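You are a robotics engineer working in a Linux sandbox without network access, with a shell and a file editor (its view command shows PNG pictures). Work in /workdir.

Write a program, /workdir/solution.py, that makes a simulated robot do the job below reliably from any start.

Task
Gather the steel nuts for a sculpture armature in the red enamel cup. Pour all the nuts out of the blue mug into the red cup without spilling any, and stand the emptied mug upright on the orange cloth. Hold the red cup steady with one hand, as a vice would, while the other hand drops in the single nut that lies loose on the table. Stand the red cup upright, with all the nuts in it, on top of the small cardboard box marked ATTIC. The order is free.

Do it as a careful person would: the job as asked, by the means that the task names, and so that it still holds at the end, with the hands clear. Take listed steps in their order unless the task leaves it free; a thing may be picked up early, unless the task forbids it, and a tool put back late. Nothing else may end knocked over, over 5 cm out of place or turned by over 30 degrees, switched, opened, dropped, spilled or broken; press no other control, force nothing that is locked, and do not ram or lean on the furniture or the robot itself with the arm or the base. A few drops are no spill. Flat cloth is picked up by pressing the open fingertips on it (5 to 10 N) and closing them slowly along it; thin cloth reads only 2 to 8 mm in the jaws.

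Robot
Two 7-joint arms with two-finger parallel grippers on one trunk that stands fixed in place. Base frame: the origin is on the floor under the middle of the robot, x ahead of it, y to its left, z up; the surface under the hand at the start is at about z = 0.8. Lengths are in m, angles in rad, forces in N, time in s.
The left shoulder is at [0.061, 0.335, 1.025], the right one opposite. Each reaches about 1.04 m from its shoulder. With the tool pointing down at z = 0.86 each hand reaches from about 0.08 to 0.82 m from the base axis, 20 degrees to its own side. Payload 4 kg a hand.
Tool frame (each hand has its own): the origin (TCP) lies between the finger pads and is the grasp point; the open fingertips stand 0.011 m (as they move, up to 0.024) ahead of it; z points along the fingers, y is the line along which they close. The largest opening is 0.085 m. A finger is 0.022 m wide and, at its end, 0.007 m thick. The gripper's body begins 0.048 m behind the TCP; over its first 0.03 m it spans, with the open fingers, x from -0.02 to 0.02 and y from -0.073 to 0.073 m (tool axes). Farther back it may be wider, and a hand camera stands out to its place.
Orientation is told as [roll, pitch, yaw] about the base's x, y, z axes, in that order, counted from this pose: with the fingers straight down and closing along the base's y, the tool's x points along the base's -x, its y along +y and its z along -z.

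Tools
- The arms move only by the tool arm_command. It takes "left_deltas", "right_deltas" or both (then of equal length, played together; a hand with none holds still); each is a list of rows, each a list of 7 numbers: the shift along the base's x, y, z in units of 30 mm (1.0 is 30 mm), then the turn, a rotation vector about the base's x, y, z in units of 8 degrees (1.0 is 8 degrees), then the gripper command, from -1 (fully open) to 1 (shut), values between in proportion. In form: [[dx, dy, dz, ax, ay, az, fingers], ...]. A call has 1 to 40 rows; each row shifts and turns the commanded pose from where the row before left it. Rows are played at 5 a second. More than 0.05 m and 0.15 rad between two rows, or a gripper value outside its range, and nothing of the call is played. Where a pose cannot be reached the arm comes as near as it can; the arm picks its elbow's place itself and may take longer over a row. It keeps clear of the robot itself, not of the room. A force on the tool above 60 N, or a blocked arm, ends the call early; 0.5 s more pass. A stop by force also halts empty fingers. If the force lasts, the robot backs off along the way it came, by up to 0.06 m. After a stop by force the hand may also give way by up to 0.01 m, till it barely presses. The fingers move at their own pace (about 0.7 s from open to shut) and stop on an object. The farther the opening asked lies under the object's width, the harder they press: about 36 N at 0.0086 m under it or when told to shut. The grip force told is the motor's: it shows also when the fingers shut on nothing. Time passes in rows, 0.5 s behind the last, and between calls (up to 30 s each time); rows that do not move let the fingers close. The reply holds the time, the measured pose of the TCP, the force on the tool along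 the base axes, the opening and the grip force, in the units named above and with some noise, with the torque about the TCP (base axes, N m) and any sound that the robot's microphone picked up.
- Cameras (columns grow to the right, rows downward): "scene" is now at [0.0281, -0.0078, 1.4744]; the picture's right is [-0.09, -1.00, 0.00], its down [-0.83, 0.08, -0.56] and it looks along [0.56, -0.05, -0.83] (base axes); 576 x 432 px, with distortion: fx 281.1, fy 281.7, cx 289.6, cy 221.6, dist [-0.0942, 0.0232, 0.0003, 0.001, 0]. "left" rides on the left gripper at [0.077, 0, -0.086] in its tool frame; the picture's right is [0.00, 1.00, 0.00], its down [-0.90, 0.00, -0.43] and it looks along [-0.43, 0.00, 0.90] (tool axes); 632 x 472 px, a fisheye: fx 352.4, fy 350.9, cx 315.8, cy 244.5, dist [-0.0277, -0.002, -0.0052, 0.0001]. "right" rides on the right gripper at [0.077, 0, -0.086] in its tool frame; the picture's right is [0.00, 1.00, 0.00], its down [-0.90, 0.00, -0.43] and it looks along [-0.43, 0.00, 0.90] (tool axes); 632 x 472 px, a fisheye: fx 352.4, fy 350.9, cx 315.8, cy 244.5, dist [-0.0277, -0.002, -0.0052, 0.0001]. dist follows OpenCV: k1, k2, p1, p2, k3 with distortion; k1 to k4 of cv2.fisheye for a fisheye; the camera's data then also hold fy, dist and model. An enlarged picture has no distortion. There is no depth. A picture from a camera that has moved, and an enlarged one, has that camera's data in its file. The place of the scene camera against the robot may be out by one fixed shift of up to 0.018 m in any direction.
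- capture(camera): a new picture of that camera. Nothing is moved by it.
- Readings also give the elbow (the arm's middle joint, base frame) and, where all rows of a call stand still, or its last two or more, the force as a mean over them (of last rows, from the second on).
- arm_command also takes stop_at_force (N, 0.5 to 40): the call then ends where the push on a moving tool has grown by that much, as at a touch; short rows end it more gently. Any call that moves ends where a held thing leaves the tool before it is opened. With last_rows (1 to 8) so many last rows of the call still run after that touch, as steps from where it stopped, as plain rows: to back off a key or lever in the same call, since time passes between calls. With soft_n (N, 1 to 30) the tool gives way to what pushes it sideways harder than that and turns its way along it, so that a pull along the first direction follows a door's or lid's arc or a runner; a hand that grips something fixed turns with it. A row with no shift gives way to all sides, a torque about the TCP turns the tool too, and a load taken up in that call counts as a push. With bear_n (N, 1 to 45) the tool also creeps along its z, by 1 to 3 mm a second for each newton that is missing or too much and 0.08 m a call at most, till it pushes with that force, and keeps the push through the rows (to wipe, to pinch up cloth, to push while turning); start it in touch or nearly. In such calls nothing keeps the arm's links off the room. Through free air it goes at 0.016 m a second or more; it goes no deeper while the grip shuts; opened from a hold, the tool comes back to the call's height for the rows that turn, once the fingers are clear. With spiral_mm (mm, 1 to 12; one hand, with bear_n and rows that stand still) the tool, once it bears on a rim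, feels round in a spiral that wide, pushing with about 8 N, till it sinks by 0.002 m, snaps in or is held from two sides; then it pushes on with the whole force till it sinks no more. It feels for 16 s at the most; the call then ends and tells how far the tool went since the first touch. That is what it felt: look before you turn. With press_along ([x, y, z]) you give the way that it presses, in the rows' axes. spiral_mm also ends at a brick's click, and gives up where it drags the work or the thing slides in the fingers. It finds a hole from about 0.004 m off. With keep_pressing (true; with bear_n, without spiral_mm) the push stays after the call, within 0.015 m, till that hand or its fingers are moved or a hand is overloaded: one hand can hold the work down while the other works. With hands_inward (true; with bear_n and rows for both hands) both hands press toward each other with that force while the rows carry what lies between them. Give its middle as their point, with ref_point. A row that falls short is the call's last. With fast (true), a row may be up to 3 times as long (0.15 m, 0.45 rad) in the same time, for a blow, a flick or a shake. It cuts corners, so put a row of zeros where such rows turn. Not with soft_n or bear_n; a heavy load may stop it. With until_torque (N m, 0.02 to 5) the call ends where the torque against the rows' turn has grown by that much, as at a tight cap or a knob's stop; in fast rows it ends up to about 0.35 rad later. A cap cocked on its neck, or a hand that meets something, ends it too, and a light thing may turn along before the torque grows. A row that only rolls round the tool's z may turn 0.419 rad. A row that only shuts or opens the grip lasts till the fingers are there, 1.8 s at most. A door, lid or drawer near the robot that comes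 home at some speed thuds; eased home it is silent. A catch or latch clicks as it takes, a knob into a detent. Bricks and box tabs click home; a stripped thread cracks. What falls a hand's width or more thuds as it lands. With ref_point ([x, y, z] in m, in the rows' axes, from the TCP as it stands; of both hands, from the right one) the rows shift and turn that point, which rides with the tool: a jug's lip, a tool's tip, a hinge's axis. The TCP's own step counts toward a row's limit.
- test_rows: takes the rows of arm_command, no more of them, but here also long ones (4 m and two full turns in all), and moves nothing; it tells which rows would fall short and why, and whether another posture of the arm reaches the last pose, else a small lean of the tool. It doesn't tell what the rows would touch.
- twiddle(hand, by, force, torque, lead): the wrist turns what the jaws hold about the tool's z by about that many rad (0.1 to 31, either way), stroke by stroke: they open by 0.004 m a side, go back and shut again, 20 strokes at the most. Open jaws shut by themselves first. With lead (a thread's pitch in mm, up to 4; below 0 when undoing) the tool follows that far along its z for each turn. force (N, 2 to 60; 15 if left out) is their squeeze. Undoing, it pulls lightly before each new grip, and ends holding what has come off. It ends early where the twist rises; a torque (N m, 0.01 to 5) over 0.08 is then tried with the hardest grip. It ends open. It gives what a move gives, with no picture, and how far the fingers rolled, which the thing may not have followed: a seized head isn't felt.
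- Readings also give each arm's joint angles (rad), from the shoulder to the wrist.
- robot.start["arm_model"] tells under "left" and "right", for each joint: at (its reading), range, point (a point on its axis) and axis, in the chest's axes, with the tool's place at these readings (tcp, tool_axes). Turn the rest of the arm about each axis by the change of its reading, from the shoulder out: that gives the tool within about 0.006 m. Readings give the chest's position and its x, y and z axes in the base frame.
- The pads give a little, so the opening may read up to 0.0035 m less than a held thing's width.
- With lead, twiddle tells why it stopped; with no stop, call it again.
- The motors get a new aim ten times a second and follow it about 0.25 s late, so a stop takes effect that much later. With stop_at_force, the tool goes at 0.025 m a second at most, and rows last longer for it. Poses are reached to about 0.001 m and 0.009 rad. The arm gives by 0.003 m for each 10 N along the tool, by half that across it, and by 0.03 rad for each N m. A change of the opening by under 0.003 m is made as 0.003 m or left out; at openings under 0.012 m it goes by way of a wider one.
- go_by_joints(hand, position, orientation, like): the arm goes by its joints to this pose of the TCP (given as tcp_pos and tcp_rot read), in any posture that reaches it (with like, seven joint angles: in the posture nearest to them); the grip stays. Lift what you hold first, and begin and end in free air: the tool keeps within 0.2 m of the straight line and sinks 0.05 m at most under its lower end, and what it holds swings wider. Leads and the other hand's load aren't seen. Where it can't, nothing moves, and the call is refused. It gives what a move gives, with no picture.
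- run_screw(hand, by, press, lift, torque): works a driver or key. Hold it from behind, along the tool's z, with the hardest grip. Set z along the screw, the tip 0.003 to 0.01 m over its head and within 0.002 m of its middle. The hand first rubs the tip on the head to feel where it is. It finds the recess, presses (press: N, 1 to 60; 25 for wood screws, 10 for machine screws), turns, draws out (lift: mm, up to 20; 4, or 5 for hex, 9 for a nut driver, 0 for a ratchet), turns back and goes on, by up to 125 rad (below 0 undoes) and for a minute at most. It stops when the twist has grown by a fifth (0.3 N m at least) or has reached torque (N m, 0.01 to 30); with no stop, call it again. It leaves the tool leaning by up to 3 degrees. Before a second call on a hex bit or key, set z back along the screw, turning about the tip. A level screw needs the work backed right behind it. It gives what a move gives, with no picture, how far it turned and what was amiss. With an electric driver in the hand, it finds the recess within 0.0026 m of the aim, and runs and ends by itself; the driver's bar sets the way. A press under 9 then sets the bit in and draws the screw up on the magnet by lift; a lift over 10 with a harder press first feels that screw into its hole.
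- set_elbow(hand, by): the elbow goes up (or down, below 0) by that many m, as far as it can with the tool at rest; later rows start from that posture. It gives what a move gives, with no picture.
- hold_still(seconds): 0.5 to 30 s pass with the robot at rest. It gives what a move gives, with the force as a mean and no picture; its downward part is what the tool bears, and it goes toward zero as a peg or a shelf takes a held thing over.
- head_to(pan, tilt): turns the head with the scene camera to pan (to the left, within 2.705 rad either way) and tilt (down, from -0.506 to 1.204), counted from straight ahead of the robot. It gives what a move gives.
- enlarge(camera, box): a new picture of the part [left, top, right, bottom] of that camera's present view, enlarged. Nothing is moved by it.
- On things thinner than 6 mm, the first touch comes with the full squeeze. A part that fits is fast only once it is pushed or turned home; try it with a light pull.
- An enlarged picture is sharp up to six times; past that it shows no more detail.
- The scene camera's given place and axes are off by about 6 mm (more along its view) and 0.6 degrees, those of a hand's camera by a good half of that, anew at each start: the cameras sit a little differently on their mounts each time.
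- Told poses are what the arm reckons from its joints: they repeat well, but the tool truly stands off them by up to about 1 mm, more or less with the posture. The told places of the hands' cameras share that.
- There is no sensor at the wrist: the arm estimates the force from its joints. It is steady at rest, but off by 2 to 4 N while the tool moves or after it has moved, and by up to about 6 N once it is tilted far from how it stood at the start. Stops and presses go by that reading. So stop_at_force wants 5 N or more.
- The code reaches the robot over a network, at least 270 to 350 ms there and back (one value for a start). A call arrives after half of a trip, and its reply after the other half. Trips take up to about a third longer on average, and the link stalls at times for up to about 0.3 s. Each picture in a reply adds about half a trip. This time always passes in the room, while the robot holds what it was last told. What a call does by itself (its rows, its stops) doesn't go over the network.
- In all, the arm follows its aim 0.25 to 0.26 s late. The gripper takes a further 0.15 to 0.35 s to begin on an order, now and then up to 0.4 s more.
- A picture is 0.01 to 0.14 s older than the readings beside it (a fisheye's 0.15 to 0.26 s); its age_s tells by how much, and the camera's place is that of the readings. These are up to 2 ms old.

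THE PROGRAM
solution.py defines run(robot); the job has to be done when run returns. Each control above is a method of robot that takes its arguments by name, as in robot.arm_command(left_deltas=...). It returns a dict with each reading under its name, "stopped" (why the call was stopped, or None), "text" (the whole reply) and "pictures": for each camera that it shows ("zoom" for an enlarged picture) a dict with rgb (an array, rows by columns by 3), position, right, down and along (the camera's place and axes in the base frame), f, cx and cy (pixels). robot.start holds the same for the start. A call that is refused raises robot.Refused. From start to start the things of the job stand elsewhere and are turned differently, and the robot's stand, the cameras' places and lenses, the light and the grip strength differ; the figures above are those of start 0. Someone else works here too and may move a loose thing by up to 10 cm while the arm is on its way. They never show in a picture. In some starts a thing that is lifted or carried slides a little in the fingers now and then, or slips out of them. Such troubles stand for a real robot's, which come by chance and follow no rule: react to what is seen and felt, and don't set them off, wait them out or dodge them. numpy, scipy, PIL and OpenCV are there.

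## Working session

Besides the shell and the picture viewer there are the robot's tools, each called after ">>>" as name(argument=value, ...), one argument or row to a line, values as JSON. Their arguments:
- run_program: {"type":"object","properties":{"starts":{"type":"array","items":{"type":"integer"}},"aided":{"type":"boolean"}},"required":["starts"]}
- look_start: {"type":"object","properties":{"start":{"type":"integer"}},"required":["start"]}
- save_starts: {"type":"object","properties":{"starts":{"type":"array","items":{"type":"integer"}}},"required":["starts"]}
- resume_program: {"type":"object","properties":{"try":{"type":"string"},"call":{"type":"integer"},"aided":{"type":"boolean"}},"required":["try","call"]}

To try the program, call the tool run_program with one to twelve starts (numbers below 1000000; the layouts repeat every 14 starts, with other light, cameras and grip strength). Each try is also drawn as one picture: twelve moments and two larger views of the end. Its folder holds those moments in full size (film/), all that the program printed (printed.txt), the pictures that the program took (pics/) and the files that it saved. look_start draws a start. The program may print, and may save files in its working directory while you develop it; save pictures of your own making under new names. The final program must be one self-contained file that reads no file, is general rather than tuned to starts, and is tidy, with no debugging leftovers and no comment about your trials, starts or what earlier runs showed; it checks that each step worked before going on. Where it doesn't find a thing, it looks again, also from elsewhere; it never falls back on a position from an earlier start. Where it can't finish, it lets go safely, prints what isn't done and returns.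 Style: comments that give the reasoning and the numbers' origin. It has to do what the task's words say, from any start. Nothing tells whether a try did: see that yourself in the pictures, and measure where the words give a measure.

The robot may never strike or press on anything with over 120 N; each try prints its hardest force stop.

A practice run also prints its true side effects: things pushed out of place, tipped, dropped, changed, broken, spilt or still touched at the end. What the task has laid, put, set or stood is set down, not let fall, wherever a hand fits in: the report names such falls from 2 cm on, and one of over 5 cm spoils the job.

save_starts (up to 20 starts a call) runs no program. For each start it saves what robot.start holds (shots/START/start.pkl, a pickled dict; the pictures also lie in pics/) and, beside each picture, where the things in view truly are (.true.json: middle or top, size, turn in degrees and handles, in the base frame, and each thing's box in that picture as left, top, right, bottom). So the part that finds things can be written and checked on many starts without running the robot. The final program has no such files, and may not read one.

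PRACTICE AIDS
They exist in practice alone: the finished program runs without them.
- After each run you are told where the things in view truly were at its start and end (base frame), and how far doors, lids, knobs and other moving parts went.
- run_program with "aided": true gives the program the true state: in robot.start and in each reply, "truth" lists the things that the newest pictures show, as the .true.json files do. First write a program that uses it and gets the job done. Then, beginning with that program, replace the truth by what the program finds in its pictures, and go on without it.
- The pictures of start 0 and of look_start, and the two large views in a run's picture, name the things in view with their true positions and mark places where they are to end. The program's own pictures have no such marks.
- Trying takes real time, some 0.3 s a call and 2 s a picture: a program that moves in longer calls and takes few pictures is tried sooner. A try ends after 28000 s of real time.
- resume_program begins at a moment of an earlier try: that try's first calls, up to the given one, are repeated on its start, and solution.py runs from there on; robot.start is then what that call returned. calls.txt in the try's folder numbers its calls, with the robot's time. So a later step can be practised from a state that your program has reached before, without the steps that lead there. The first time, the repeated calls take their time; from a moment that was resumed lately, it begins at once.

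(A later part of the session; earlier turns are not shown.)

View /workdir/dev/m.png

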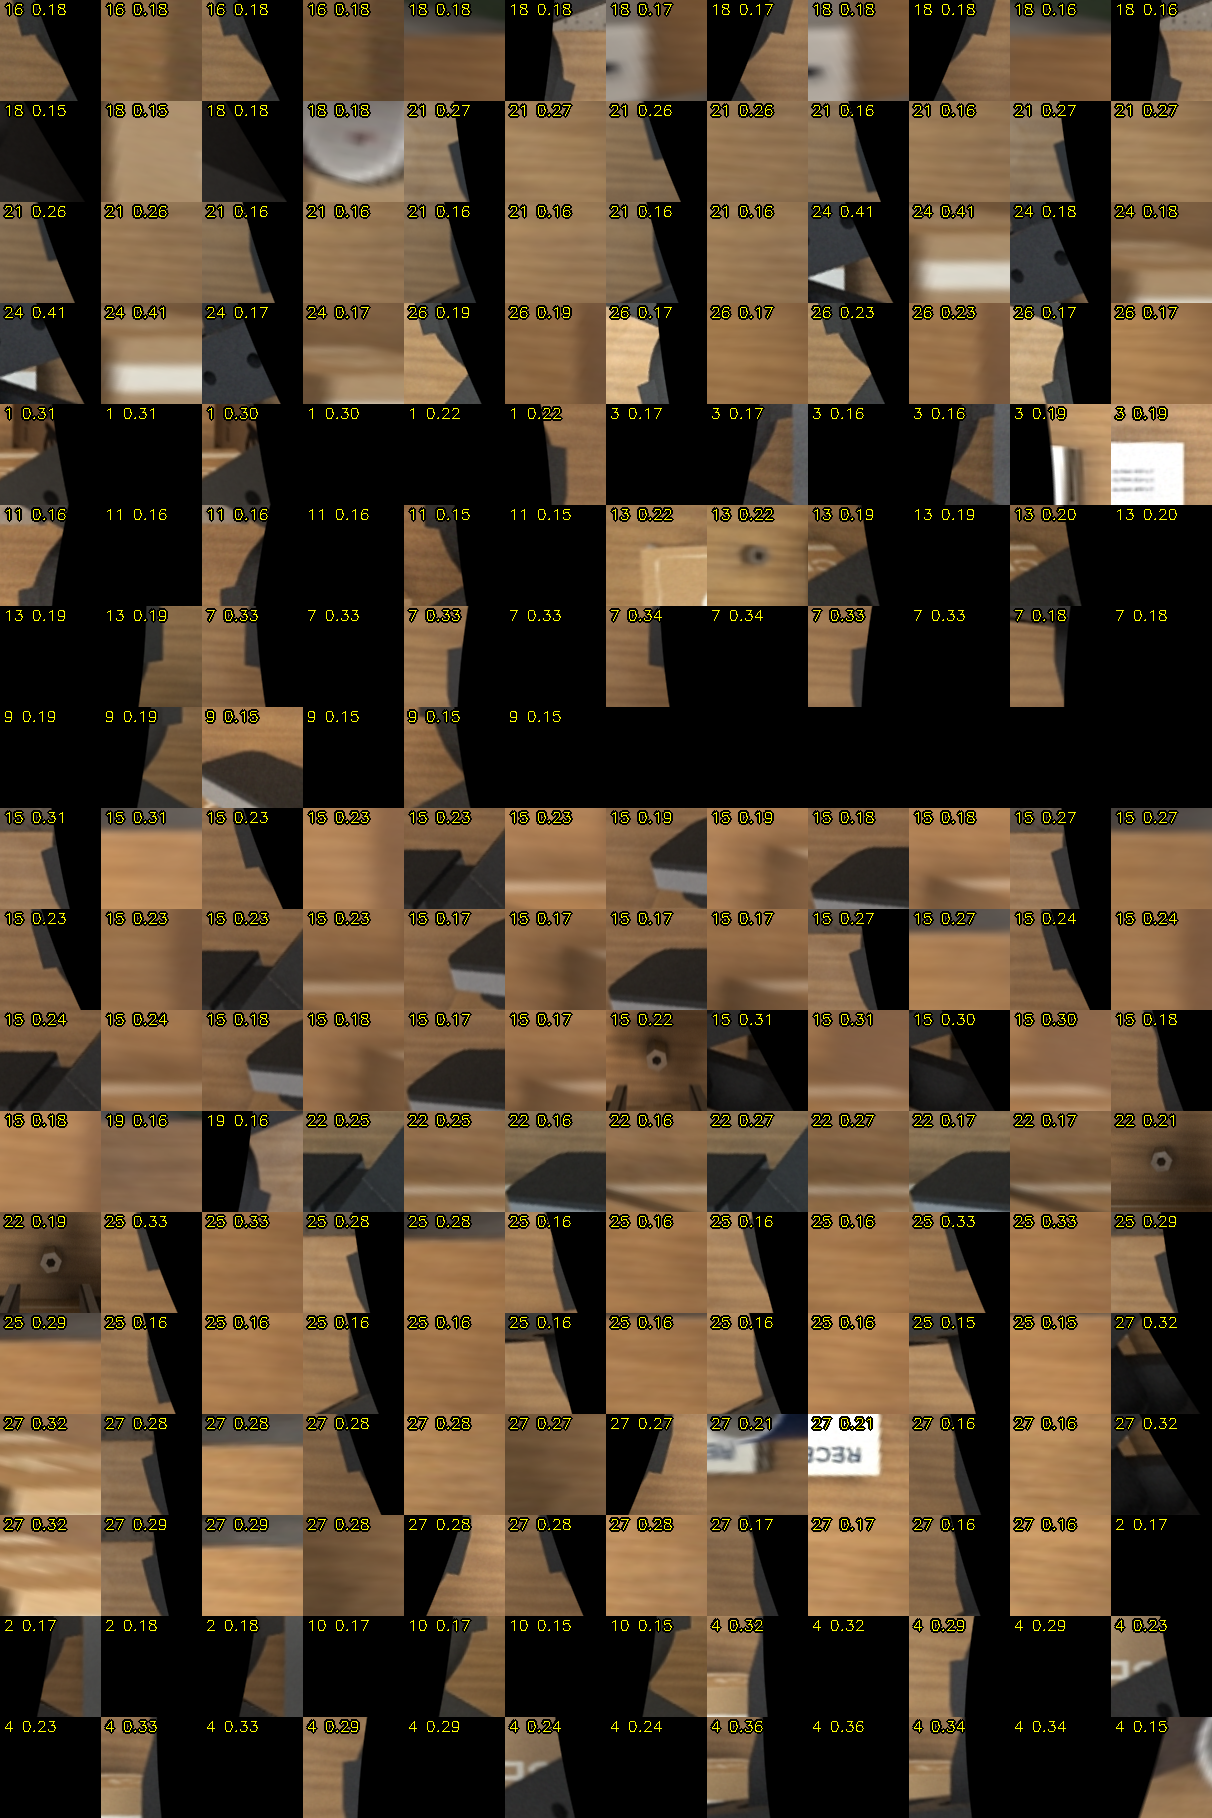

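```bash
cd /workdir && wc -l src/*.py && cat dev/build.sh && cat src/a_head.py
```

```text
  321 src/a_head.py
  386 src/b_see.py
  209 src/c_plan.py
  370 src/d_job.py
 1286 total
#!/bin/bash
# usage: build.sh truth|log|final
cd /workdir
case $1 in
 truth) parts="src/a_head.py src/c_plan.py src/d_job.py dev/log.py dev/aid.py";;
 log) parts="src/a_head.py src/b_see.py src/c_plan.py src/d_job.py dev/log.py";;
 final) parts="src/a_head.py src/b_see.py src/c_plan.py src/d_job.py";;
esac
python3 - $parts <<'PY'
import sys
open('solution.py','w').write('\n\n\n'.join(open(f).read().strip('\n') for f in sys.argv[1:])+'\n')
PY
python3 -c "import ast;ast.parse(open('solution.py').read())" && wc -l solution.py
"""Gather the steel nuts in the red enamel cup and stand it on the ATTIC box.

The steps, each checked in the pictures and repeated if it did not work:
  1. One hand grips the blue mug across its body, pours it into the red cup
     and stands it on the orange cloth.
  2. One hand picks up the loose nut; the other clamps the cup's rim while the
     nut is let go inside the cup.
  3. One hand carries the cup by its rim onto the box marked ATTIC.

Every grip and path is chosen from many candidates by its clearance to what the
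cameras saw and by how far it keeps the arm from its joint limits.

Units are m, N and s. Angles are in degrees, except joint angles and rotation
vectors (rad). Poses are 4 x 4 matrices in the base frame.
"""
from copy import copy
from dataclasses import dataclass, field
from itertools import product

import cv2
import numpy as np
from scipy import ndimage, optimize
from scipy.spatial.transform import Rotation

TABLE = 0.80                    # height of the table top
TABLE_SIZE = (0.60, 1.20)
BOX_SIZE = (0.22, 0.16, 0.10)   # both small cardboard boxes
BOX_TOP = TABLE + BOX_SIZE[2]
CLOTH_SIZE = (0.177, 0.177)
NUT_FLATS, NUT_HEIGHT = 0.019, 0.009    # an M12 nut
FULL_OPENING = 0.085
HANDS = ("left", "right")
AZIMUTHS = np.arange(0, 360, 15)
CUBE = np.array(list(product((-1, 1), repeat=3)))   # its corners


@dataclass(frozen=True)
class Kind:
    """The size of a vessel."""
    name: str
    radius: float
    height: float
    handle_reach: float  # from the axis to the far side of the handle
    outline: tuple       # radius, bottom and top of the cylinder that looks most like it

    def handle_balls(self):
        """The handle's loop as balls (x, y, z, radius), in the vessel's own frame."""
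        angles = np.radians([-60, -30, 0, 30, 60])
        out = self.radius + (self.handle_reach - self.radius - 0.007) * np.cos(angles)
        up = self.height * (0.6 + 0.27 * np.sin(angles))
        return np.c_[out, np.zeros(5), up, np.full(5, 0.008)]


MUG = Kind("blue mug", 0.039, 0.095, 0.077, (0.0375, 0.010, 0.101))
CUP = Kind("red cup", 0.043, 0.080, 0.075, (0.0425, 0.003, 0.078))


class Setback(Exception):
    """A step did not go as meant; the hands are put in order and it is tried again."""


# ---------------------------------------------------------------- geometry

def turned(vectors):
    """Rotation matrices for rotation vectors, of any leading shape."""
    vectors = np.asarray(vectors, float)
    return Rotation.from_rotvec(vectors.reshape(-1, 3)).as_matrix().reshape(vectors.shape + (3,))


def turn_between(start, end):
    """Rotation vectors (base axes) that take the poses start to the poses end."""
    change = end[..., :3, :3] @ np.swapaxes(start[..., :3, :3], -1, -2)
    return Rotation.from_matrix(change.reshape(-1, 3, 3)).as_rotvec().reshape(change.shape[:-1])


def shift(x=0.0, y=0.0, z=0.0):
    pose = np.eye(4)
    pose[:3, 3] = x, y, z
    return pose


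def yaw(angle):
    c, s = np.cos(np.radians(angle)), np.sin(np.radians(angle))
    return np.array([[c, -s, 0, 0], [s, c, 0, 0], [0, 0, 1, 0], [0, 0, 0, 1]])


def pitch(angle):
    c, s = np.cos(np.radians(angle)), np.sin(np.radians(angle))
    return np.array([[c, 0, s, 0], [0, 1, 0, 0], [-s, 0, c, 0], [0, 0, 0, 1]])


def pointing(azimuth, dip, camera_above=True):
    """A tool that points toward azimuth, dip below level, its jaws closing level."""
    return yaw(azimuth) @ pitch(90 + dip) @ yaw(180 if camera_above else 0)


def wrapped(angle):
    return (np.asarray(angle) + 180) % 360 - 180


def heading(vector):
    return float(np.degrees(np.arctan2(vector[1], vector[0])))


def circle(radius, count):
    """Points on a level circle round the origin."""
    angles = np.arange(count) * 2 * np.pi / count
    return radius * np.c_[np.cos(angles), np.sin(angles), np.zeros(count)]


def apply(poses, points):
    """The points (n, 3) carried by each of the poses (..., 4, 4)."""
    return points @ np.swapaxes(poses[..., :3, :3], -1, -2) + poses[..., None, :3, 3]


def blend(start, end, share):
    """Poses a share of the way from start to end, as the arm's rows would go."""
    pose = start + share * (end - start)
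    pose[..., :3, :3] = turned(share * turn_between(start, end)) @ start[..., :3, :3]
    return pose


def subdivided(paths):
    """Paths (count, waypoints, 4, 4) in steps of at most 4 cm and 0.3 rad."""
    poses = [paths[:, 0]]
    for k in range(paths.shape[1] - 1):
        start, end = paths[:, k], paths[:, k + 1]
        steps = int(1 + max(np.linalg.norm(end[:, :3, 3] - start[:, :3, 3], axis=1).max() / 0.04,
                            np.linalg.norm(turn_between(start, end), axis=1).max() / 0.3))
        poses += [blend(start, end, (n + 1) / steps) for n in range(steps)]
    return np.stack(poses, axis=1)


# ---------------------------------------------------------------- the arms

class Arm:
    """Kinematics of one arm, for many postures at a time."""

    def __init__(self, model, chest):
        self.rest = np.array(model["at"])
        self.limits = np.array(model["range"]).T
        self.points = np.array(model["point"]) + chest
        axes = np.array(model["axis"])
        self.axes = axes / np.linalg.norm(axes, axis=1, keepdims=True)
        self.tool = shift(*(np.array(model["tcp"]) + chest))
        self.tool[:3, :3] = Rotation.from_matrix(np.array(model["tool_axes"]).T).as_matrix()

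    def chain(self, joints):
        """The tool's poses, and a point on and the direction of each joint's axis."""
        link = np.tile(np.eye(4), (len(joints), 1, 1))
        points, axes = [], []
        for j, (point, axis) in enumerate(zip(self.points, self.axes)):
            points.append(link[:, :3, :3] @ point + link[:, :3, 3])
            axes.append(link[:, :3, :3] @ axis)
            link[:, :3, :3] = link[:, :3, :3] @ turned(np.outer(joints[:, j] - self.rest[j], axis))
            link[:, :3, 3] = points[-1] - link[:, :3, :3] @ point
        return link @ self.tool, np.stack(points, axis=1), np.stack(axes, axis=1)

    def solve(self, joints, goals, rounds, free=np.ones(7)):
        """The least joint motion toward the goals, and whether they were reached."""
        for _ in range(rounds):
            tools, points, axes = self.chain(joints)
            error = np.c_[goals[:, :3, 3] - tools[:, :3, 3], turn_between(tools, goals)]
            levers = np.cross(axes, tools[:, None, :3, 3] - points)
            effect = np.concatenate([levers, axes], axis=2) * free[:, None]
            damped = np.swapaxes(effect, 1, 2) @ effect + 1e-4 * np.eye(6)
            step = (effect @ np.linalg.solve(damped, error[..., None]))[..., 0]
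            joints = joints + step / np.maximum(1, np.abs(step).max(axis=1, keepdims=True) / 0.5)
        return joints, np.linalg.norm(error[:, :3], axis=1) < 0.01

    def postures(self, goals):
        """Both wrist flips of an elbow-up posture for each goal: (2, count, 7)."""
        seed = np.r_[0.0, 0.5, -0.2, 1.6, 0.0, 1.0, 0.0]
        free = np.r_[1, 1, 0, 1, 1, 1, 1]   # the upper arm's roll is what swings the elbow out
        joints = self.solve(np.tile(seed, (len(goals), 1)), goals, 25, free)[0]
        flipped = joints * [1, 1, 1, 1, 1, -1, 1] + [0, 0, 0, 0, np.pi, 0, np.pi]
        both = np.stack([joints, self.solve(flipped, goals, 3, free)[0]])
        return (both + np.pi) % (2 * np.pi) - np.pi

    def follow(self, joints, paths):
        """Follow finely divided paths as the robot does, by the least joint motion.

        Gives the last postures, the ease, and the elbows and wrists on the way.
        The ease (rad) is the least distance to a joint limit, to a stretched
        elbow or to a straight wrist, where the joints would have to whip round.
        """
        ease, links = np.full(len(paths), np.inf), []
        for k in range(paths.shape[1]):
            joints, reached = self.solve(joints, paths[:, k], 3)
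            to_limit = np.minimum(joints - self.limits[0], self.limits[1] - joints).min(axis=1)
            to_straight = np.minimum(joints[:, 3] - 0.25, np.abs(joints[:, 5]) - 0.1)
            ease = np.minimum(ease, np.where(reached, np.minimum(to_limit, to_straight), -1))
            links.append(self.chain(joints)[1][:, [3, 5]])
        return joints, ease, np.stack(links, axis=1)


def fingertip(opening):
    """How far the tips stand ahead of the TCP: 11 mm when open, 24 mm when shut."""
    return 0.024 - 0.013 * (opening / FULL_OPENING) ** 2.5


def hand_balls(opening):
    """The hand and wrist as balls (x, y, z, radius) in the tool frame; fingers first."""
    half, tip = opening / 2, fingertip(opening)
    pairs = [(0, half + 0.003, tip - 0.010, 0.010),     # fingertip
             (0, half + 0.005, tip - 0.027, 0.012),     # root of the pad
             (0, half + 0.014, tip - 0.053, 0.019),     # knuckle
             (0, 0.050, -0.072, 0.023),                 # outer link
             (0.056, 0.030, -0.160, 0.023)]             # white camera bar on the wrist
    singles = [(0, 0, -0.085, 0.037), (0, 0, -0.125, 0.044),              # gripper body
               (0.080, 0, -0.103, 0.028), (0.055, 0, -0.125, 0.020),      # hand camera, its bracket
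               (0.056, 0, -0.160, 0.023), (0, 0, -0.170, 0.048),
               (0, 0, -0.215, 0.048), (0, 0, -0.260, 0.048), (0, 0, -0.310, 0.062)]
    return np.array([(x, side * y, z, r) for x, y, z, r in pairs for side in (1, -1)] + singles)


def carried(balls, pose):
    """Balls given in the frame pose, told in the frame that pose is told in."""
    return np.c_[apply(pose, balls[:, :3]), balls[:, 3]]


def forearm_balls(links):
    """Balls along the forearm, from the elbows and wrists (..., 2, 3)."""
    shares = np.linspace(0, 0.8, 5)[:, None]
    centres = links[..., :1, :] * (1 - shares) + links[..., 1:, :] * shares
    return centres, np.r_[0.065, 0.05, 0.05, 0.05, 0.05]


# ---------------------------------------------------------------- the things on the table

@dataclass
class Vessel:
    kind: Kind
    foot: np.ndarray    # middle of its base
    handle: float       # azimuth of the handle

    @property
    def pose(self):
        """Origin in the middle of the base, x toward the handle."""
        return shift(*self.foot) @ yaw(self.handle)

    def balls(self):
        """The whole outline, in the vessel's own frame."""
        rings = [circle(self.kind.radius - 0.002, 12) + [0, 0, z]
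                 for z in np.linspace(0.002, self.kind.height - 0.002, 4)]
        return np.r_[np.c_[np.concatenate(rings), np.full(48, 0.002)], self.kind.handle_balls()]


def footprint_distance(pose, size, points):
    """Level distance to the rectangle of that size round pose."""
    local = np.abs((points - pose[:3, 3]) @ pose[:3, :2]) - np.array(size[:2]) / 2
    return np.linalg.norm(np.maximum(local, 0), axis=-1)


def column_distance(outside, top, points):
    """Distance to an upright solid, given the distance from its footprint."""
    return np.hypot(np.maximum(outside, 0), np.maximum(points[..., 2] - top, 0))


def ball_distance(balls, points):
    return np.min([np.linalg.norm(points - ball[:3], axis=-1) - ball[3] for ball in balls], axis=0)


class Grid:
    """A level raster: rows run along x and columns along y."""

    def __init__(self, low, high, step):
        self.low, self.step = np.array(low, float), step
        self.shape = tuple(np.round((np.array(high) - self.low) / step).astype(int) + 1)

    @classmethod
    def around(cls, centre, half, step):
        return cls(centre[:2] - half, centre[:2] + half, step)

    def points(self, z):
        cells = np.moveaxis(np.indices(self.shape), 0, -1)
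        return np.dstack([self.place(cells), np.full(self.shape, z)])

    def place(self, cells):
        return self.low + self.step * np.asarray(cells)

    def lookup(self, raster, points):
        cells = np.clip(np.round((points[..., :2] - self.low) / self.step).astype(int),
                        0, np.array(self.shape) - 1)
        return raster[cells[..., 0], cells[..., 1]]


WORKTOP = Grid((0.10, -0.76), (1.10, 0.76), 0.004)     # all that either hand can reach


@dataclass
class Room:
    """What the hands have to keep clear of."""
    table: np.ndarray = None                      # the pose of its top's middle
    cloth: np.ndarray = None                      # the pose of its middle
    vessels: dict = field(default_factory=dict)   # by kind
    boxes: dict = field(default_factory=dict)     # by label: the pose of the lid's middle
    clutter: list = field(default_factory=list)   # (top, distance from it on WORKTOP)
    nuts: list = field(default_factory=list)      # the place on the table of each loose one

    def clearance(self, points, radii, gripped=None, carrying=None, table=True):
        """Least gap between the balls (count, steps, n, 3) and the room, for each of count.

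        Of the vessel being gripped only the handle counts; the one being carried is left out.
        """
        distances = [points[..., 2] - TABLE] if table else []
        distances += [column_distance(WORKTOP.lookup(raster, points), top, points)
                      for top, raster in self.clutter]
        for lid in self.boxes.values():
            distances.append(column_distance(footprint_distance(lid, BOX_SIZE, points), BOX_TOP, points))
        for kind, vessel in self.vessels.items():
            if kind is not carrying:
                distances.append(ball_distance(carried(kind.handle_balls(), vessel.pose), points))
            if kind is not carrying and kind is not gripped:
                outside = np.linalg.norm(points[..., :2] - vessel.foot[:2], axis=-1) - kind.radius
                distances.append(column_distance(outside, vessel.foot[2] + kind.height, points))
        # The robot's neck is a pole on the base axis.
        distances.append(np.linalg.norm(points[..., :2], axis=-1) - 0.07)
        return (np.min(distances, axis=0) - radii).min(axis=(1, 2))
```

```bash
cd /workdir && cat src/b_see.py
```

```text
# ---------------------------------------------------------------- pictures and colours

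# A colour is (redness, yellowness, light) = (log R/G, log G/B, log G), with each camera's
# cast taken out. Redness and yellowness add up to the warmth. Whatever the lamp, they read:
#   wood (0.24, 0.36)       cardboard (0.16, 0.29)    cloth (0.5, 0.68)
#   red cup (1.0, 0.4)      blue mug (-0.35, -0.5)    white, grey and steel about (0, 0.05)
# Cardboard lids are 0.3 lighter than the wood, white print and paper 0.7.
WOOD = np.array([0.24, 0.36])


class View:
    """A picture, looked up by points in the base frame."""

    def __init__(self, picture, cast=(0, 0), offset=(0, 0, 0)):
        self.lens = picture
        self.axes = np.array([picture["right"], picture["down"], picture["along"]], float)
        self.origin = np.array(picture["position"]) + offset @ self.axes
        self.on_hand = picture.get("model") == "fisheye"
        # The 6 keeps the grain of dark pixels from reading as colour.
        red, green, blue = np.moveaxis(np.log(picture["rgb"].astype(np.float32) + 6), -1, 0)
        self.image = np.dstack([red - green - cast[0], green - blue - cast[1], green]).astype(np.float32)

    def pixels(self, points):
        x, y, z = np.moveaxis((points - self.origin) @ self.axes.T, -1, 0)
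        lens, k = self.lens, self.lens["dist"]
        if self.on_hand:
            aside = np.maximum(np.hypot(x, y), 1e-9)
            angle = np.minimum(np.arctan2(aside, z), 1.4)
            scale = angle * np.polyval([k[3], k[2], k[1], k[0], 1], angle ** 2) / aside
            u, v = x * scale, y * scale
        else:
            x, y = x / np.maximum(z, 1e-3), y / np.maximum(z, 1e-3)
            square = np.minimum(x * x + y * y, 3)
            scale = np.polyval([k[4], k[1], k[0], 1], square)
            u = x * scale + 2 * k[2] * x * y + k[3] * (square + 2 * x * x)
            v = y * scale + 2 * k[3] * x * y + k[2] * (square + 2 * y * y)
        return np.stack([lens["cx"] + lens["f"] * u, lens["cy"] + lens["fy"] * v], axis=-1)

    def colours(self, points):
        """The three parts of the colour seen toward each of a raster of points; NaN if unseen."""
        found = cv2.remap(self.image, self.pixels(points).astype(np.float32), None, cv2.INTER_LINEAR,
                          borderValue=(np.nan,) * 3)
        return np.moveaxis(found, -1, 0)

    def without(self, solids):
        """The view with some solids, each given as a set of points, blanked out."""
        view = copy(self)
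        view.image = self.image.copy()
        for points in solids:
            hull = cv2.convexHull(np.clip(self.pixels(points), -5000, 5000).astype(np.int32))
            cv2.fillConvexPoly(view.image, hull, (np.nan,) * 3)
        return view

    def wood(self):
        """The colour of the table: that of most of what is warm on the worktop."""
        colours = self.colours(WORKTOP.points(TABLE)[::3, ::3]).reshape(3, -1)
        warm = colours[:, colours[0] + colours[1] > 0.3]
        return np.median(warm, axis=1) if warm.size else np.r_[WOOD, np.nan]


def sign(margin, width):
    """-1 to 1 as the margin goes from -width to width; 0 where nothing is seen."""
    return np.nan_to_num(np.clip(margin / width, -1, 1))


def is_wood(redness, yellowness):
    return np.hypot(redness - WOOD[0], yellowness - WOOD[1]) < 0.12


def is_cloth(redness, yellowness):
    return (np.abs(redness - 0.5) < 0.15) & (np.abs(yellowness - 0.68) < 0.17)


def is_ground(redness, yellowness):
    """Wood, cloth or cardboard, also in shadow; not red ink or yellow plastic."""
    return (redness + yellowness > 0.35) & (np.abs(yellowness - redness - 0.1) < 0.2)


def glazed(redness, yellowness, kind):
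    """How like the vessel's outside a colour is; the glaze mirrors some of the table."""
    if kind is CUP:
        return sign(np.minimum(redness - 0.45, redness - yellowness), 0.15)
    return sign(0.1 - redness - yellowness, 0.4)


def climb(score, start, step):
    """The nearby maximum of score, to a twentieth of the first step."""
    simplex = start + np.r_[np.zeros((1, len(start))), np.eye(len(start)) * step]
    return optimize.minimize(lambda x: -score(x), start, method="Nelder-Mead",
                             options=dict(initial_simplex=simplex, xatol=step / 20, fatol=np.inf)).x


def mount_error(view, tool):
    """How far a hand's camera sits from its told place, in its own axes.

    It may be as much as the 3.5 mm that the open jaws have to spare round the mug.
    The side of each open finger is a light strip between the dark pad and the dark
    links, 45 to 50.5 mm from the middle, that begins 26.5 mm behind the TCP.
    """
    inner = [(0.045, z, 1, 0) for z in np.linspace(-0.022, 0.007, 6)]
    outer = [(0.0505, z, -1, 0) for z in np.linspace(-0.022, -0.005, 6)]
    root = [(y, -0.0265, 0, 1) for y in np.linspace(0.046, 0.0495, 6)]
    edges = apply(tool, np.array([(0.011, side * (y + inward * dy), z + inward * dz) for inward in (0.001, -0.001)
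                                  for y, z, dy, dz in inner + outer + root for side in (1, -1)]))

    def contrast(offsets):
        light = view.colours(edges - np.reshape(offsets, (-1, 1, 3)) @ view.axes)[2]
        inside, outside = np.split(light, 2, axis=1)
        return np.tanh((inside - outside) / 0.5).mean(axis=1)

    offsets = np.array(list(product(np.linspace(-0.012, 0.012, 17), repeat=3)))
    best = climb(lambda offset: contrast(offset)[0], offsets[contrast(offsets).argmax()], 0.001)
    return best if contrast(best)[0] > 0.7 else np.zeros(3)


# ---------------------------------------------------------------- finding flat things

def mosaic(views, z, judge):
    """judge's verdicts (1, -1, or 0 for none) at the level z of WORKTOP; near views count most."""
    points, total, weight = WORKTOP.points(z), np.zeros(WORKTOP.shape), 1e-6
    for view in views:
        if view.origin[2] > z + 0.12:   # lower views smear whatever is in the way over the level
            redness, yellowness, light = view.colours(points)
            verdicts = judge(redness, yellowness, light - view.wood()[2])
            trust = (1 if view.on_hand else 0.5) / np.linalg.norm(points - view.origin, axis=-1) ** 3
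            total, weight = total + trust * verdicts, weight + trust * (np.abs(verdicts) + 0.02)
    return total / weight


def match(verdicts, pattern, angles, z, least, last=None):
    """The pose at which a pattern of weights agrees best with the verdicts, if by the share least.

    Where the thing was last seen, it may be partly hidden by now, and less will do.
    """
    favour = 0 if last is None else 0.15 * (np.linalg.norm(WORKTOP.points(z) - last[:3, 3], axis=-1) < 0.02)
    found = []
    for angle in angles:
        weights = ndimage.rotate(pattern / np.abs(pattern).sum(), angle, order=1)
        scores = cv2.filter2D(verdicts.astype(np.float32), -1, weights, borderType=cv2.BORDER_CONSTANT) + favour
        found.append((scores.max(), *WORKTOP.place(np.unravel_index(scores.argmax(), scores.shape)), angle))
    score, x, y, angle = max(found)
    return shift(x, y, z) @ yaw(angle) if score > least else None


def patch(size, border=0.0):
    """A pattern that wants a rectangle, and a border of something else round it."""
    inside = np.ones(np.round(np.array(size) / WORKTOP.step).astype(int))
    return np.pad(inside, round(border / WORKTOP.step), constant_values=-1)


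def find_table(views):
    """Only the table top reads as wood at the same place from several sides."""
    votes = sum(1.0 * is_wood(*view.colours(WORKTOP.points(TABLE))[:2]) for view in views)
    return match(np.where(votes >= 2, 1, -0.2), patch(TABLE_SIZE), range(-12, 13, 2), TABLE, 0.3)


def find_cloth(views, last):
    def judge(redness, yellowness, _):
        orange = ndimage.binary_closing(is_cloth(redness, yellowness), np.ones((7, 7)))  # over its stripes
        return np.where(orange, 1, -1 * is_wood(redness, yellowness))

    return match(mosaic(views, TABLE, judge), patch(CLOTH_SIZE, 0.02), range(0, 90, 6), TABLE, 0.3, last)


# The white print on each lid, as strokes: (width, points) in mm from the lid's middle.
PRINTS = {
    "ATTIC": [(10, [(-77, -28), (-63, 30), (-48, -28)]), (8, [(-71, -13), (-54, -13)]),
              (10, [(-30, -28), (-30, 30)]), (10, [(3, -28), (3, 30)]), (8, [(-40, 30), (14, 30)]),
              (10, [(29, -28), (29, 30)]),
              (10, [(73, 14), (70, 28), (52, 28), (48, 0), (52, -27), (70, -27), (73, -12)])],
    "CELLAR": [(20, [(-110, -46), (110, -46)]), (8, [(-92, 21), (35, 21)])]}    # a band, small letters


def find_lid(views, label, last):
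    """The lid with that label: half of the pattern wants its print, half wants cardboard round it."""
    def judge(redness, yellowness, light):
        warmth = redness + yellowness
        white = (warmth < 0.35) & (light > 0.35)
        strokes = white & ~ndimage.binary_opening(white, np.ones((9, 9)))
        return 1 * strokes - ((warmth > 0.35) & (warmth < 0.55) & (light > 0))

    size = np.round(np.array(BOX_SIZE[:2]) * 1000).astype(int)
    ink = np.zeros(size, np.float32)
    for width, points in PRINTS[label]:
        cv2.polylines(ink, [np.int32(points + size // 2)[:, ::-1].copy()], False, 1, width)
    ink = cv2.resize(ink, patch(BOX_SIZE[:2]).shape[::-1], interpolation=cv2.INTER_AREA)
    pattern = ink / ink.sum() - (1 - ink) / (1 - ink).sum()
    return match(mosaic(views, BOX_TOP, judge), pattern, range(0, 360, 5), BOX_TOP, 0.42, last)


# ---------------------------------------------------------------- finding the mug and the cup

class Outline:
    """What the rays of one view that pass near a point say about a vessel there."""

    def __init__(self, view, kind, point, reach):
        self.kind, self.origin = kind, view.origin
        ahead = point - view.origin
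        steps = np.linspace(-1, 1, 90) * (0.085 + reach)
        rays = ahead + np.stack(np.meshgrid(steps, steps), axis=-1) @ np.linalg.svd(ahead[None])[2][1:]
        redness, yellowness, light = view.colours(view.origin + rays).reshape(3, -1)
        self.rays, self.blur = rays.reshape(-1, 3), 2 * (steps[1] - steps[0])
        # What is dark may be a finger in the way, and speaks only weakly against the vessel.
        lit = sign(light + np.maximum(redness, 0) - np.log(60), 0.3)
        pale = sign(0.25 - np.abs(redness + yellowness - 0.15), 0.15)
        self.wall = np.maximum(glazed(redness, yellowness, kind), -0.6 - 0.4 * lit)
        self.mouth = np.maximum(np.minimum(pale, lit), -0.6 - 0.4 * lit)

    def cover(self, pose):
        """How far each ray meets the coloured wall, and the white mouth, of the vessel at pose."""
        radius, bottom, top = self.kind.outline
        eye, rays = (self.origin - pose[:3, 3]) @ pose[:3, :3], self.rays @ pose[:3, :3]
        to_base, to_rim = (np.array([[bottom], [top]]) - eye[2]) / (rays[:, 2] + 1e-12)
        to_axis = -rays[:, :2] @ eye[:2] / (rays[:, :2] ** 2).sum(axis=1)

        def within(along):
            off_axis = np.hypot(eye[0] + along * rays[:, 0], eye[1] + along * rays[:, 1])
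            return np.clip((radius - off_axis) / self.blur + 0.5, 0, 1)

        body = within(np.clip(to_axis, np.minimum(to_base, to_rim), np.maximum(to_base, to_rim)))
        mouth = within(to_rim) * (eye[2] > top)
        return body - mouth, mouth

    def area(self, pose):
        return np.sum(self.cover(pose)) + 1

    def agreement(self, pose):
        wall, mouth = self.cover(pose)
        return wall @ self.wall + mouth @ self.mouth

    def firmness(self, pose):
        """The share of the agreement that is lost, at the least, 3 cm from pose."""
        beside = max(self.agreement(shift(*step) @ pose) for step in circle(0.03, 12))
        return (self.agreement(pose) - max(beside, 0)) / self.area(pose)

    def handle_votes(self, pose):
        """For each of AZIMUTHS, how well a handle there agrees with what is seen beside the body."""
        loops = apply(pose @ np.array([yaw(azimuth) for azimuth in AZIMUTHS]), self.kind.handle_balls()[:, :3])
        sights, units = loops - self.origin, self.rays / np.linalg.norm(self.rays, axis=1, keepdims=True)
        misses = (sights ** 2).sum(axis=-1)[..., None] - (sights @ units.T) ** 2
        return (misses.min(axis=1) < 0.009 ** 2) @ ((1 - sum(self.cover(pose))) * (self.wall + 0.3))


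def fit_vessel(views, kind, foot, reach, handle=None):
    """The vessel that stands within about reach of foot; None if no hand's camera shows it.

    The scene camera's place is too unsure to help with more than the handle.
    """
    places, weights, votes = [], [], 0
    for view in views:
        outline = Outline(view, kind, foot + [0, 0, kind.height / 2], reach + 0.02)

        def score(place):
            return outline.agreement(shift(*place, foot[2]))

        start = max(Grid.around(foot, reach, 0.01).points(0)[..., :2].reshape(-1, 2), key=score)
        pose = shift(*climb(score, start, 0.005), foot[2])
        firmness = outline.firmness(pose)
        if firmness > 0.1:
            votes = votes + outline.handle_votes(pose)
            if view.on_hand:
                places.append(pose[:3, 3])
                weights.append((firmness / np.sum((view.origin - foot) ** 2)) ** 2)
    if not places:
        return None
    return Vessel(kind, np.average(places, axis=0, weights=weights),
                  AZIMUTHS[np.argmax(votes)] if handle is None else handle)


def find_vessel(views, kind, lids):
    """Search the table and the lids for where the vessel's colour shows from most sides."""
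    feet, votes = WORKTOP.points(TABLE), 0
    for lid in lids:
        feet[footprint_distance(lid, BOX_SIZE, feet) == 0, 2] = BOX_TOP
    for view in views:
        glaze = glazed(*view.colours(feet + [0, 0, kind.height / 3])[:2], kind) > 0.8
        votes = votes + np.sqrt(ndimage.gaussian_filter(1.0 * glaze, 0.025 / WORKTOP.step))
    return fit_vessel(views, kind, feet[np.unravel_index(votes.argmax(), votes.shape)], 0.05)


def fit_held(view, kind, pose):
    """The pose of the vessel in the hand that view is from; pose itself unless it clearly slid."""
    outline = Outline(view, kind, (pose @ shift(z=0.7 * kind.height))[:3, 3], 0.01)
    area = outline.area(pose)

    def slid(change):
        """Shifted, and tilted about the rim's middle; a tilt counts by what it does 5 cm from there."""
        motion = shift(*change[:3])
        motion[:3, :3] = turned(np.r_[change[3:] / 0.05, 0])
        return pose @ shift(z=kind.height) @ motion @ shift(z=-kind.height)

    def score(change):
        # Coming nearer, to cover more of a pale wall behind it, must not pay; 1 cm costs 0.02.
        return outline.agreement(slid(change)) / max(area, outline.area(slid(change))) - 200 * change @ change

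    best = climb(score, climb(score, np.zeros(5), 0.004), 0.004)
    return slid(best) if score(best) > score(np.zeros(5)) + 0.05 else pose


def shows_nuts(view, kind, pose):
    """Whether the vessel's bottom has sharp detail: bare it reads under 0.07, with nuts over 0.13."""
    points = Grid.around(np.zeros(2), 0.03, 0.001).points(0.012)
    eye = (view.origin - pose[:3, 3]) @ pose[:3, :3]
    at_rim = points + (eye - points) * (kind.height - 0.012) / (eye[2] - 0.012)
    shown = ((np.linalg.norm(points[..., :2], axis=-1) < 0.022)
             & (np.linalg.norm(at_rim[..., :2], axis=-1) < kind.radius - 0.009))
    light = view.colours(apply(pose, points))[2]
    detail = np.abs(ndimage.gaussian_filter(light, 1) - ndimage.gaussian_filter(light, 3))
    return np.sum(detail[shown] > 0.1) > 0.05 * shown.sum()


# ---------------------------------------------------------------- finding nuts and obstacles

def vessel_solids(kind, pose, margin):
    """Point sets that enclose a vessel's body and its handle."""
    ring = circle(kind.radius + margin, 16)
    handle = CUBE * [0.02 + margin, 0.008 + margin, 0.03] + [kind.handle_reach - 0.02, 0, 0.6 * kind.height]
    return [apply(pose, np.r_[ring, ring + [0, 0, kind.outline[2] + margin / 2]]), apply(pose, handle)]


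def known_solids(room):
    """Point sets that enclose the boxes and vessels, with 8 mm for the errors of their places."""
    box = CUBE * (np.array(BOX_SIZE) / 2 + 0.008) - [0, 0, BOX_SIZE[2] / 2]
    return [apply(lid, box) for lid in room.boxes.values()] + [
        solid for kind, vessel in room.vessels.items() for solid in vessel_solids(kind, vessel.pose, 0.008)]


def steel_spots(view, grid):
    """How much greyer a nut-sized spot at each cell is than nearly all of a ring round it.

    A nut's top face gives 0.3 to 0.45, or half of that in the hand's shadow. Its
    sides mirror the table. What is unseen is taken for wood.
    """
    redness, yellowness, _ = colours = view.colours(grid.points(TABLE + NUT_HEIGHT))
    colours[:2, np.isnan(redness)] = WOOD[:, None]
    warmth = np.maximum(redness + yellowness, 0)
    spot = ndimage.gaussian_filter(warmth, 0.005 / grid.step)
    ground = ndimage.gaussian_filter(warmth * is_ground(redness, yellowness), 0.0015 / grid.step)
    steps = np.round(circle(0.016 / grid.step, 16)[:, :2]).astype(int)
    return np.minimum(np.sort([np.roll(ground, step, axis=(0, 1)) for step in steps], axis=0)[2], 0.7) - spot


def find_nuts(views, room, grid):
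    """The places on the grid where a hand's camera shows a loose nut, the clearest first."""
    points, solids = grid.points(TABLE), known_solids(room)
    scores = np.max([steel_spots(view.without(solids), grid) for view in views if view.on_hand], axis=0)
    # Where the cloth's stripes cross, they give up to 0.2.
    scores -= 0.1 * (footprint_distance(room.cloth, CLOTH_SIZE, points) < 0.01)
    scores[footprint_distance(room.table, np.array(TABLE_SIZE) - 0.03, points) > 0] = 0
    peaks = (scores > 0.15) & (scores == ndimage.maximum_filter(scores, int(0.035 / grid.step)))
    nuts = []
    for cell in sorted(map(tuple, np.argwhere(peaks)), key=lambda cell: -scores[cell]):
        top = (np.linalg.norm(points - points[cell], axis=-1) < 0.012) & (scores > 0.6 * scores[cell])
        nuts.append((points[top].mean(axis=0), scores[cell]))
    return nuts


def find_clutter(views, room):
    """Whatever else stands about, as (top, distance from it on WORKTOP).

    A place at some level is taken if a view sees something unknown there and no view
    sees past it to the ground. Such things are under 4 cm high (letter, meter) or
    under 12 cm (cash box), and the wall stands 3 cm behind the table.
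    """
    points, table = WORKTOP.points(TABLE), room.table
    clutter = [(2.0, np.maximum(TABLE_SIZE[0] / 2 + 0.02 - (points - table[:3, 3]) @ table[:3, 0], 0))]
    views = [view.without(known_solids(room)) for view in views]
    unknown = footprint_distance(room.cloth, CLOTH_SIZE, points) > 0.01
    for nut in room.nuts:
        unknown &= np.linalg.norm(points - nut, axis=-1) > 0.03
    for level, top in ((0.010, 0.038), (0.070, 0.120)):
        seen, free = False, False
        for view in views:
            redness, yellowness, light = view.colours(points + [0, 0, level])
            past = is_ground(redness, yellowness)
            if level > 0.04:    # the low things are lighter than the wood, the high ones are not
                past |= light > view.wood()[2] + 0.3
            seen = seen | (~np.isnan(light) & ~past & view.on_hand)
            # Less 8 mm for the error of a hand camera's place, or 2 cm for the scene camera's.
            free = free | ndimage.binary_erosion(past, iterations=2 if view.on_hand else 5)
        # Near the table's edge the rays go on to the floor or the wall instead.
        on_table = footprint_distance(table, np.array(TABLE_SIZE) - 0.03 - 1.5 * level, points) == 0
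        taken = ndimage.binary_opening(seen & ~free & unknown & on_table, np.ones((5, 5)))
        if taken.any():
            clutter.append((TABLE + top, ndimage.distance_transform_edt(~taken) * WORKTOP.step))
    return clutter
```

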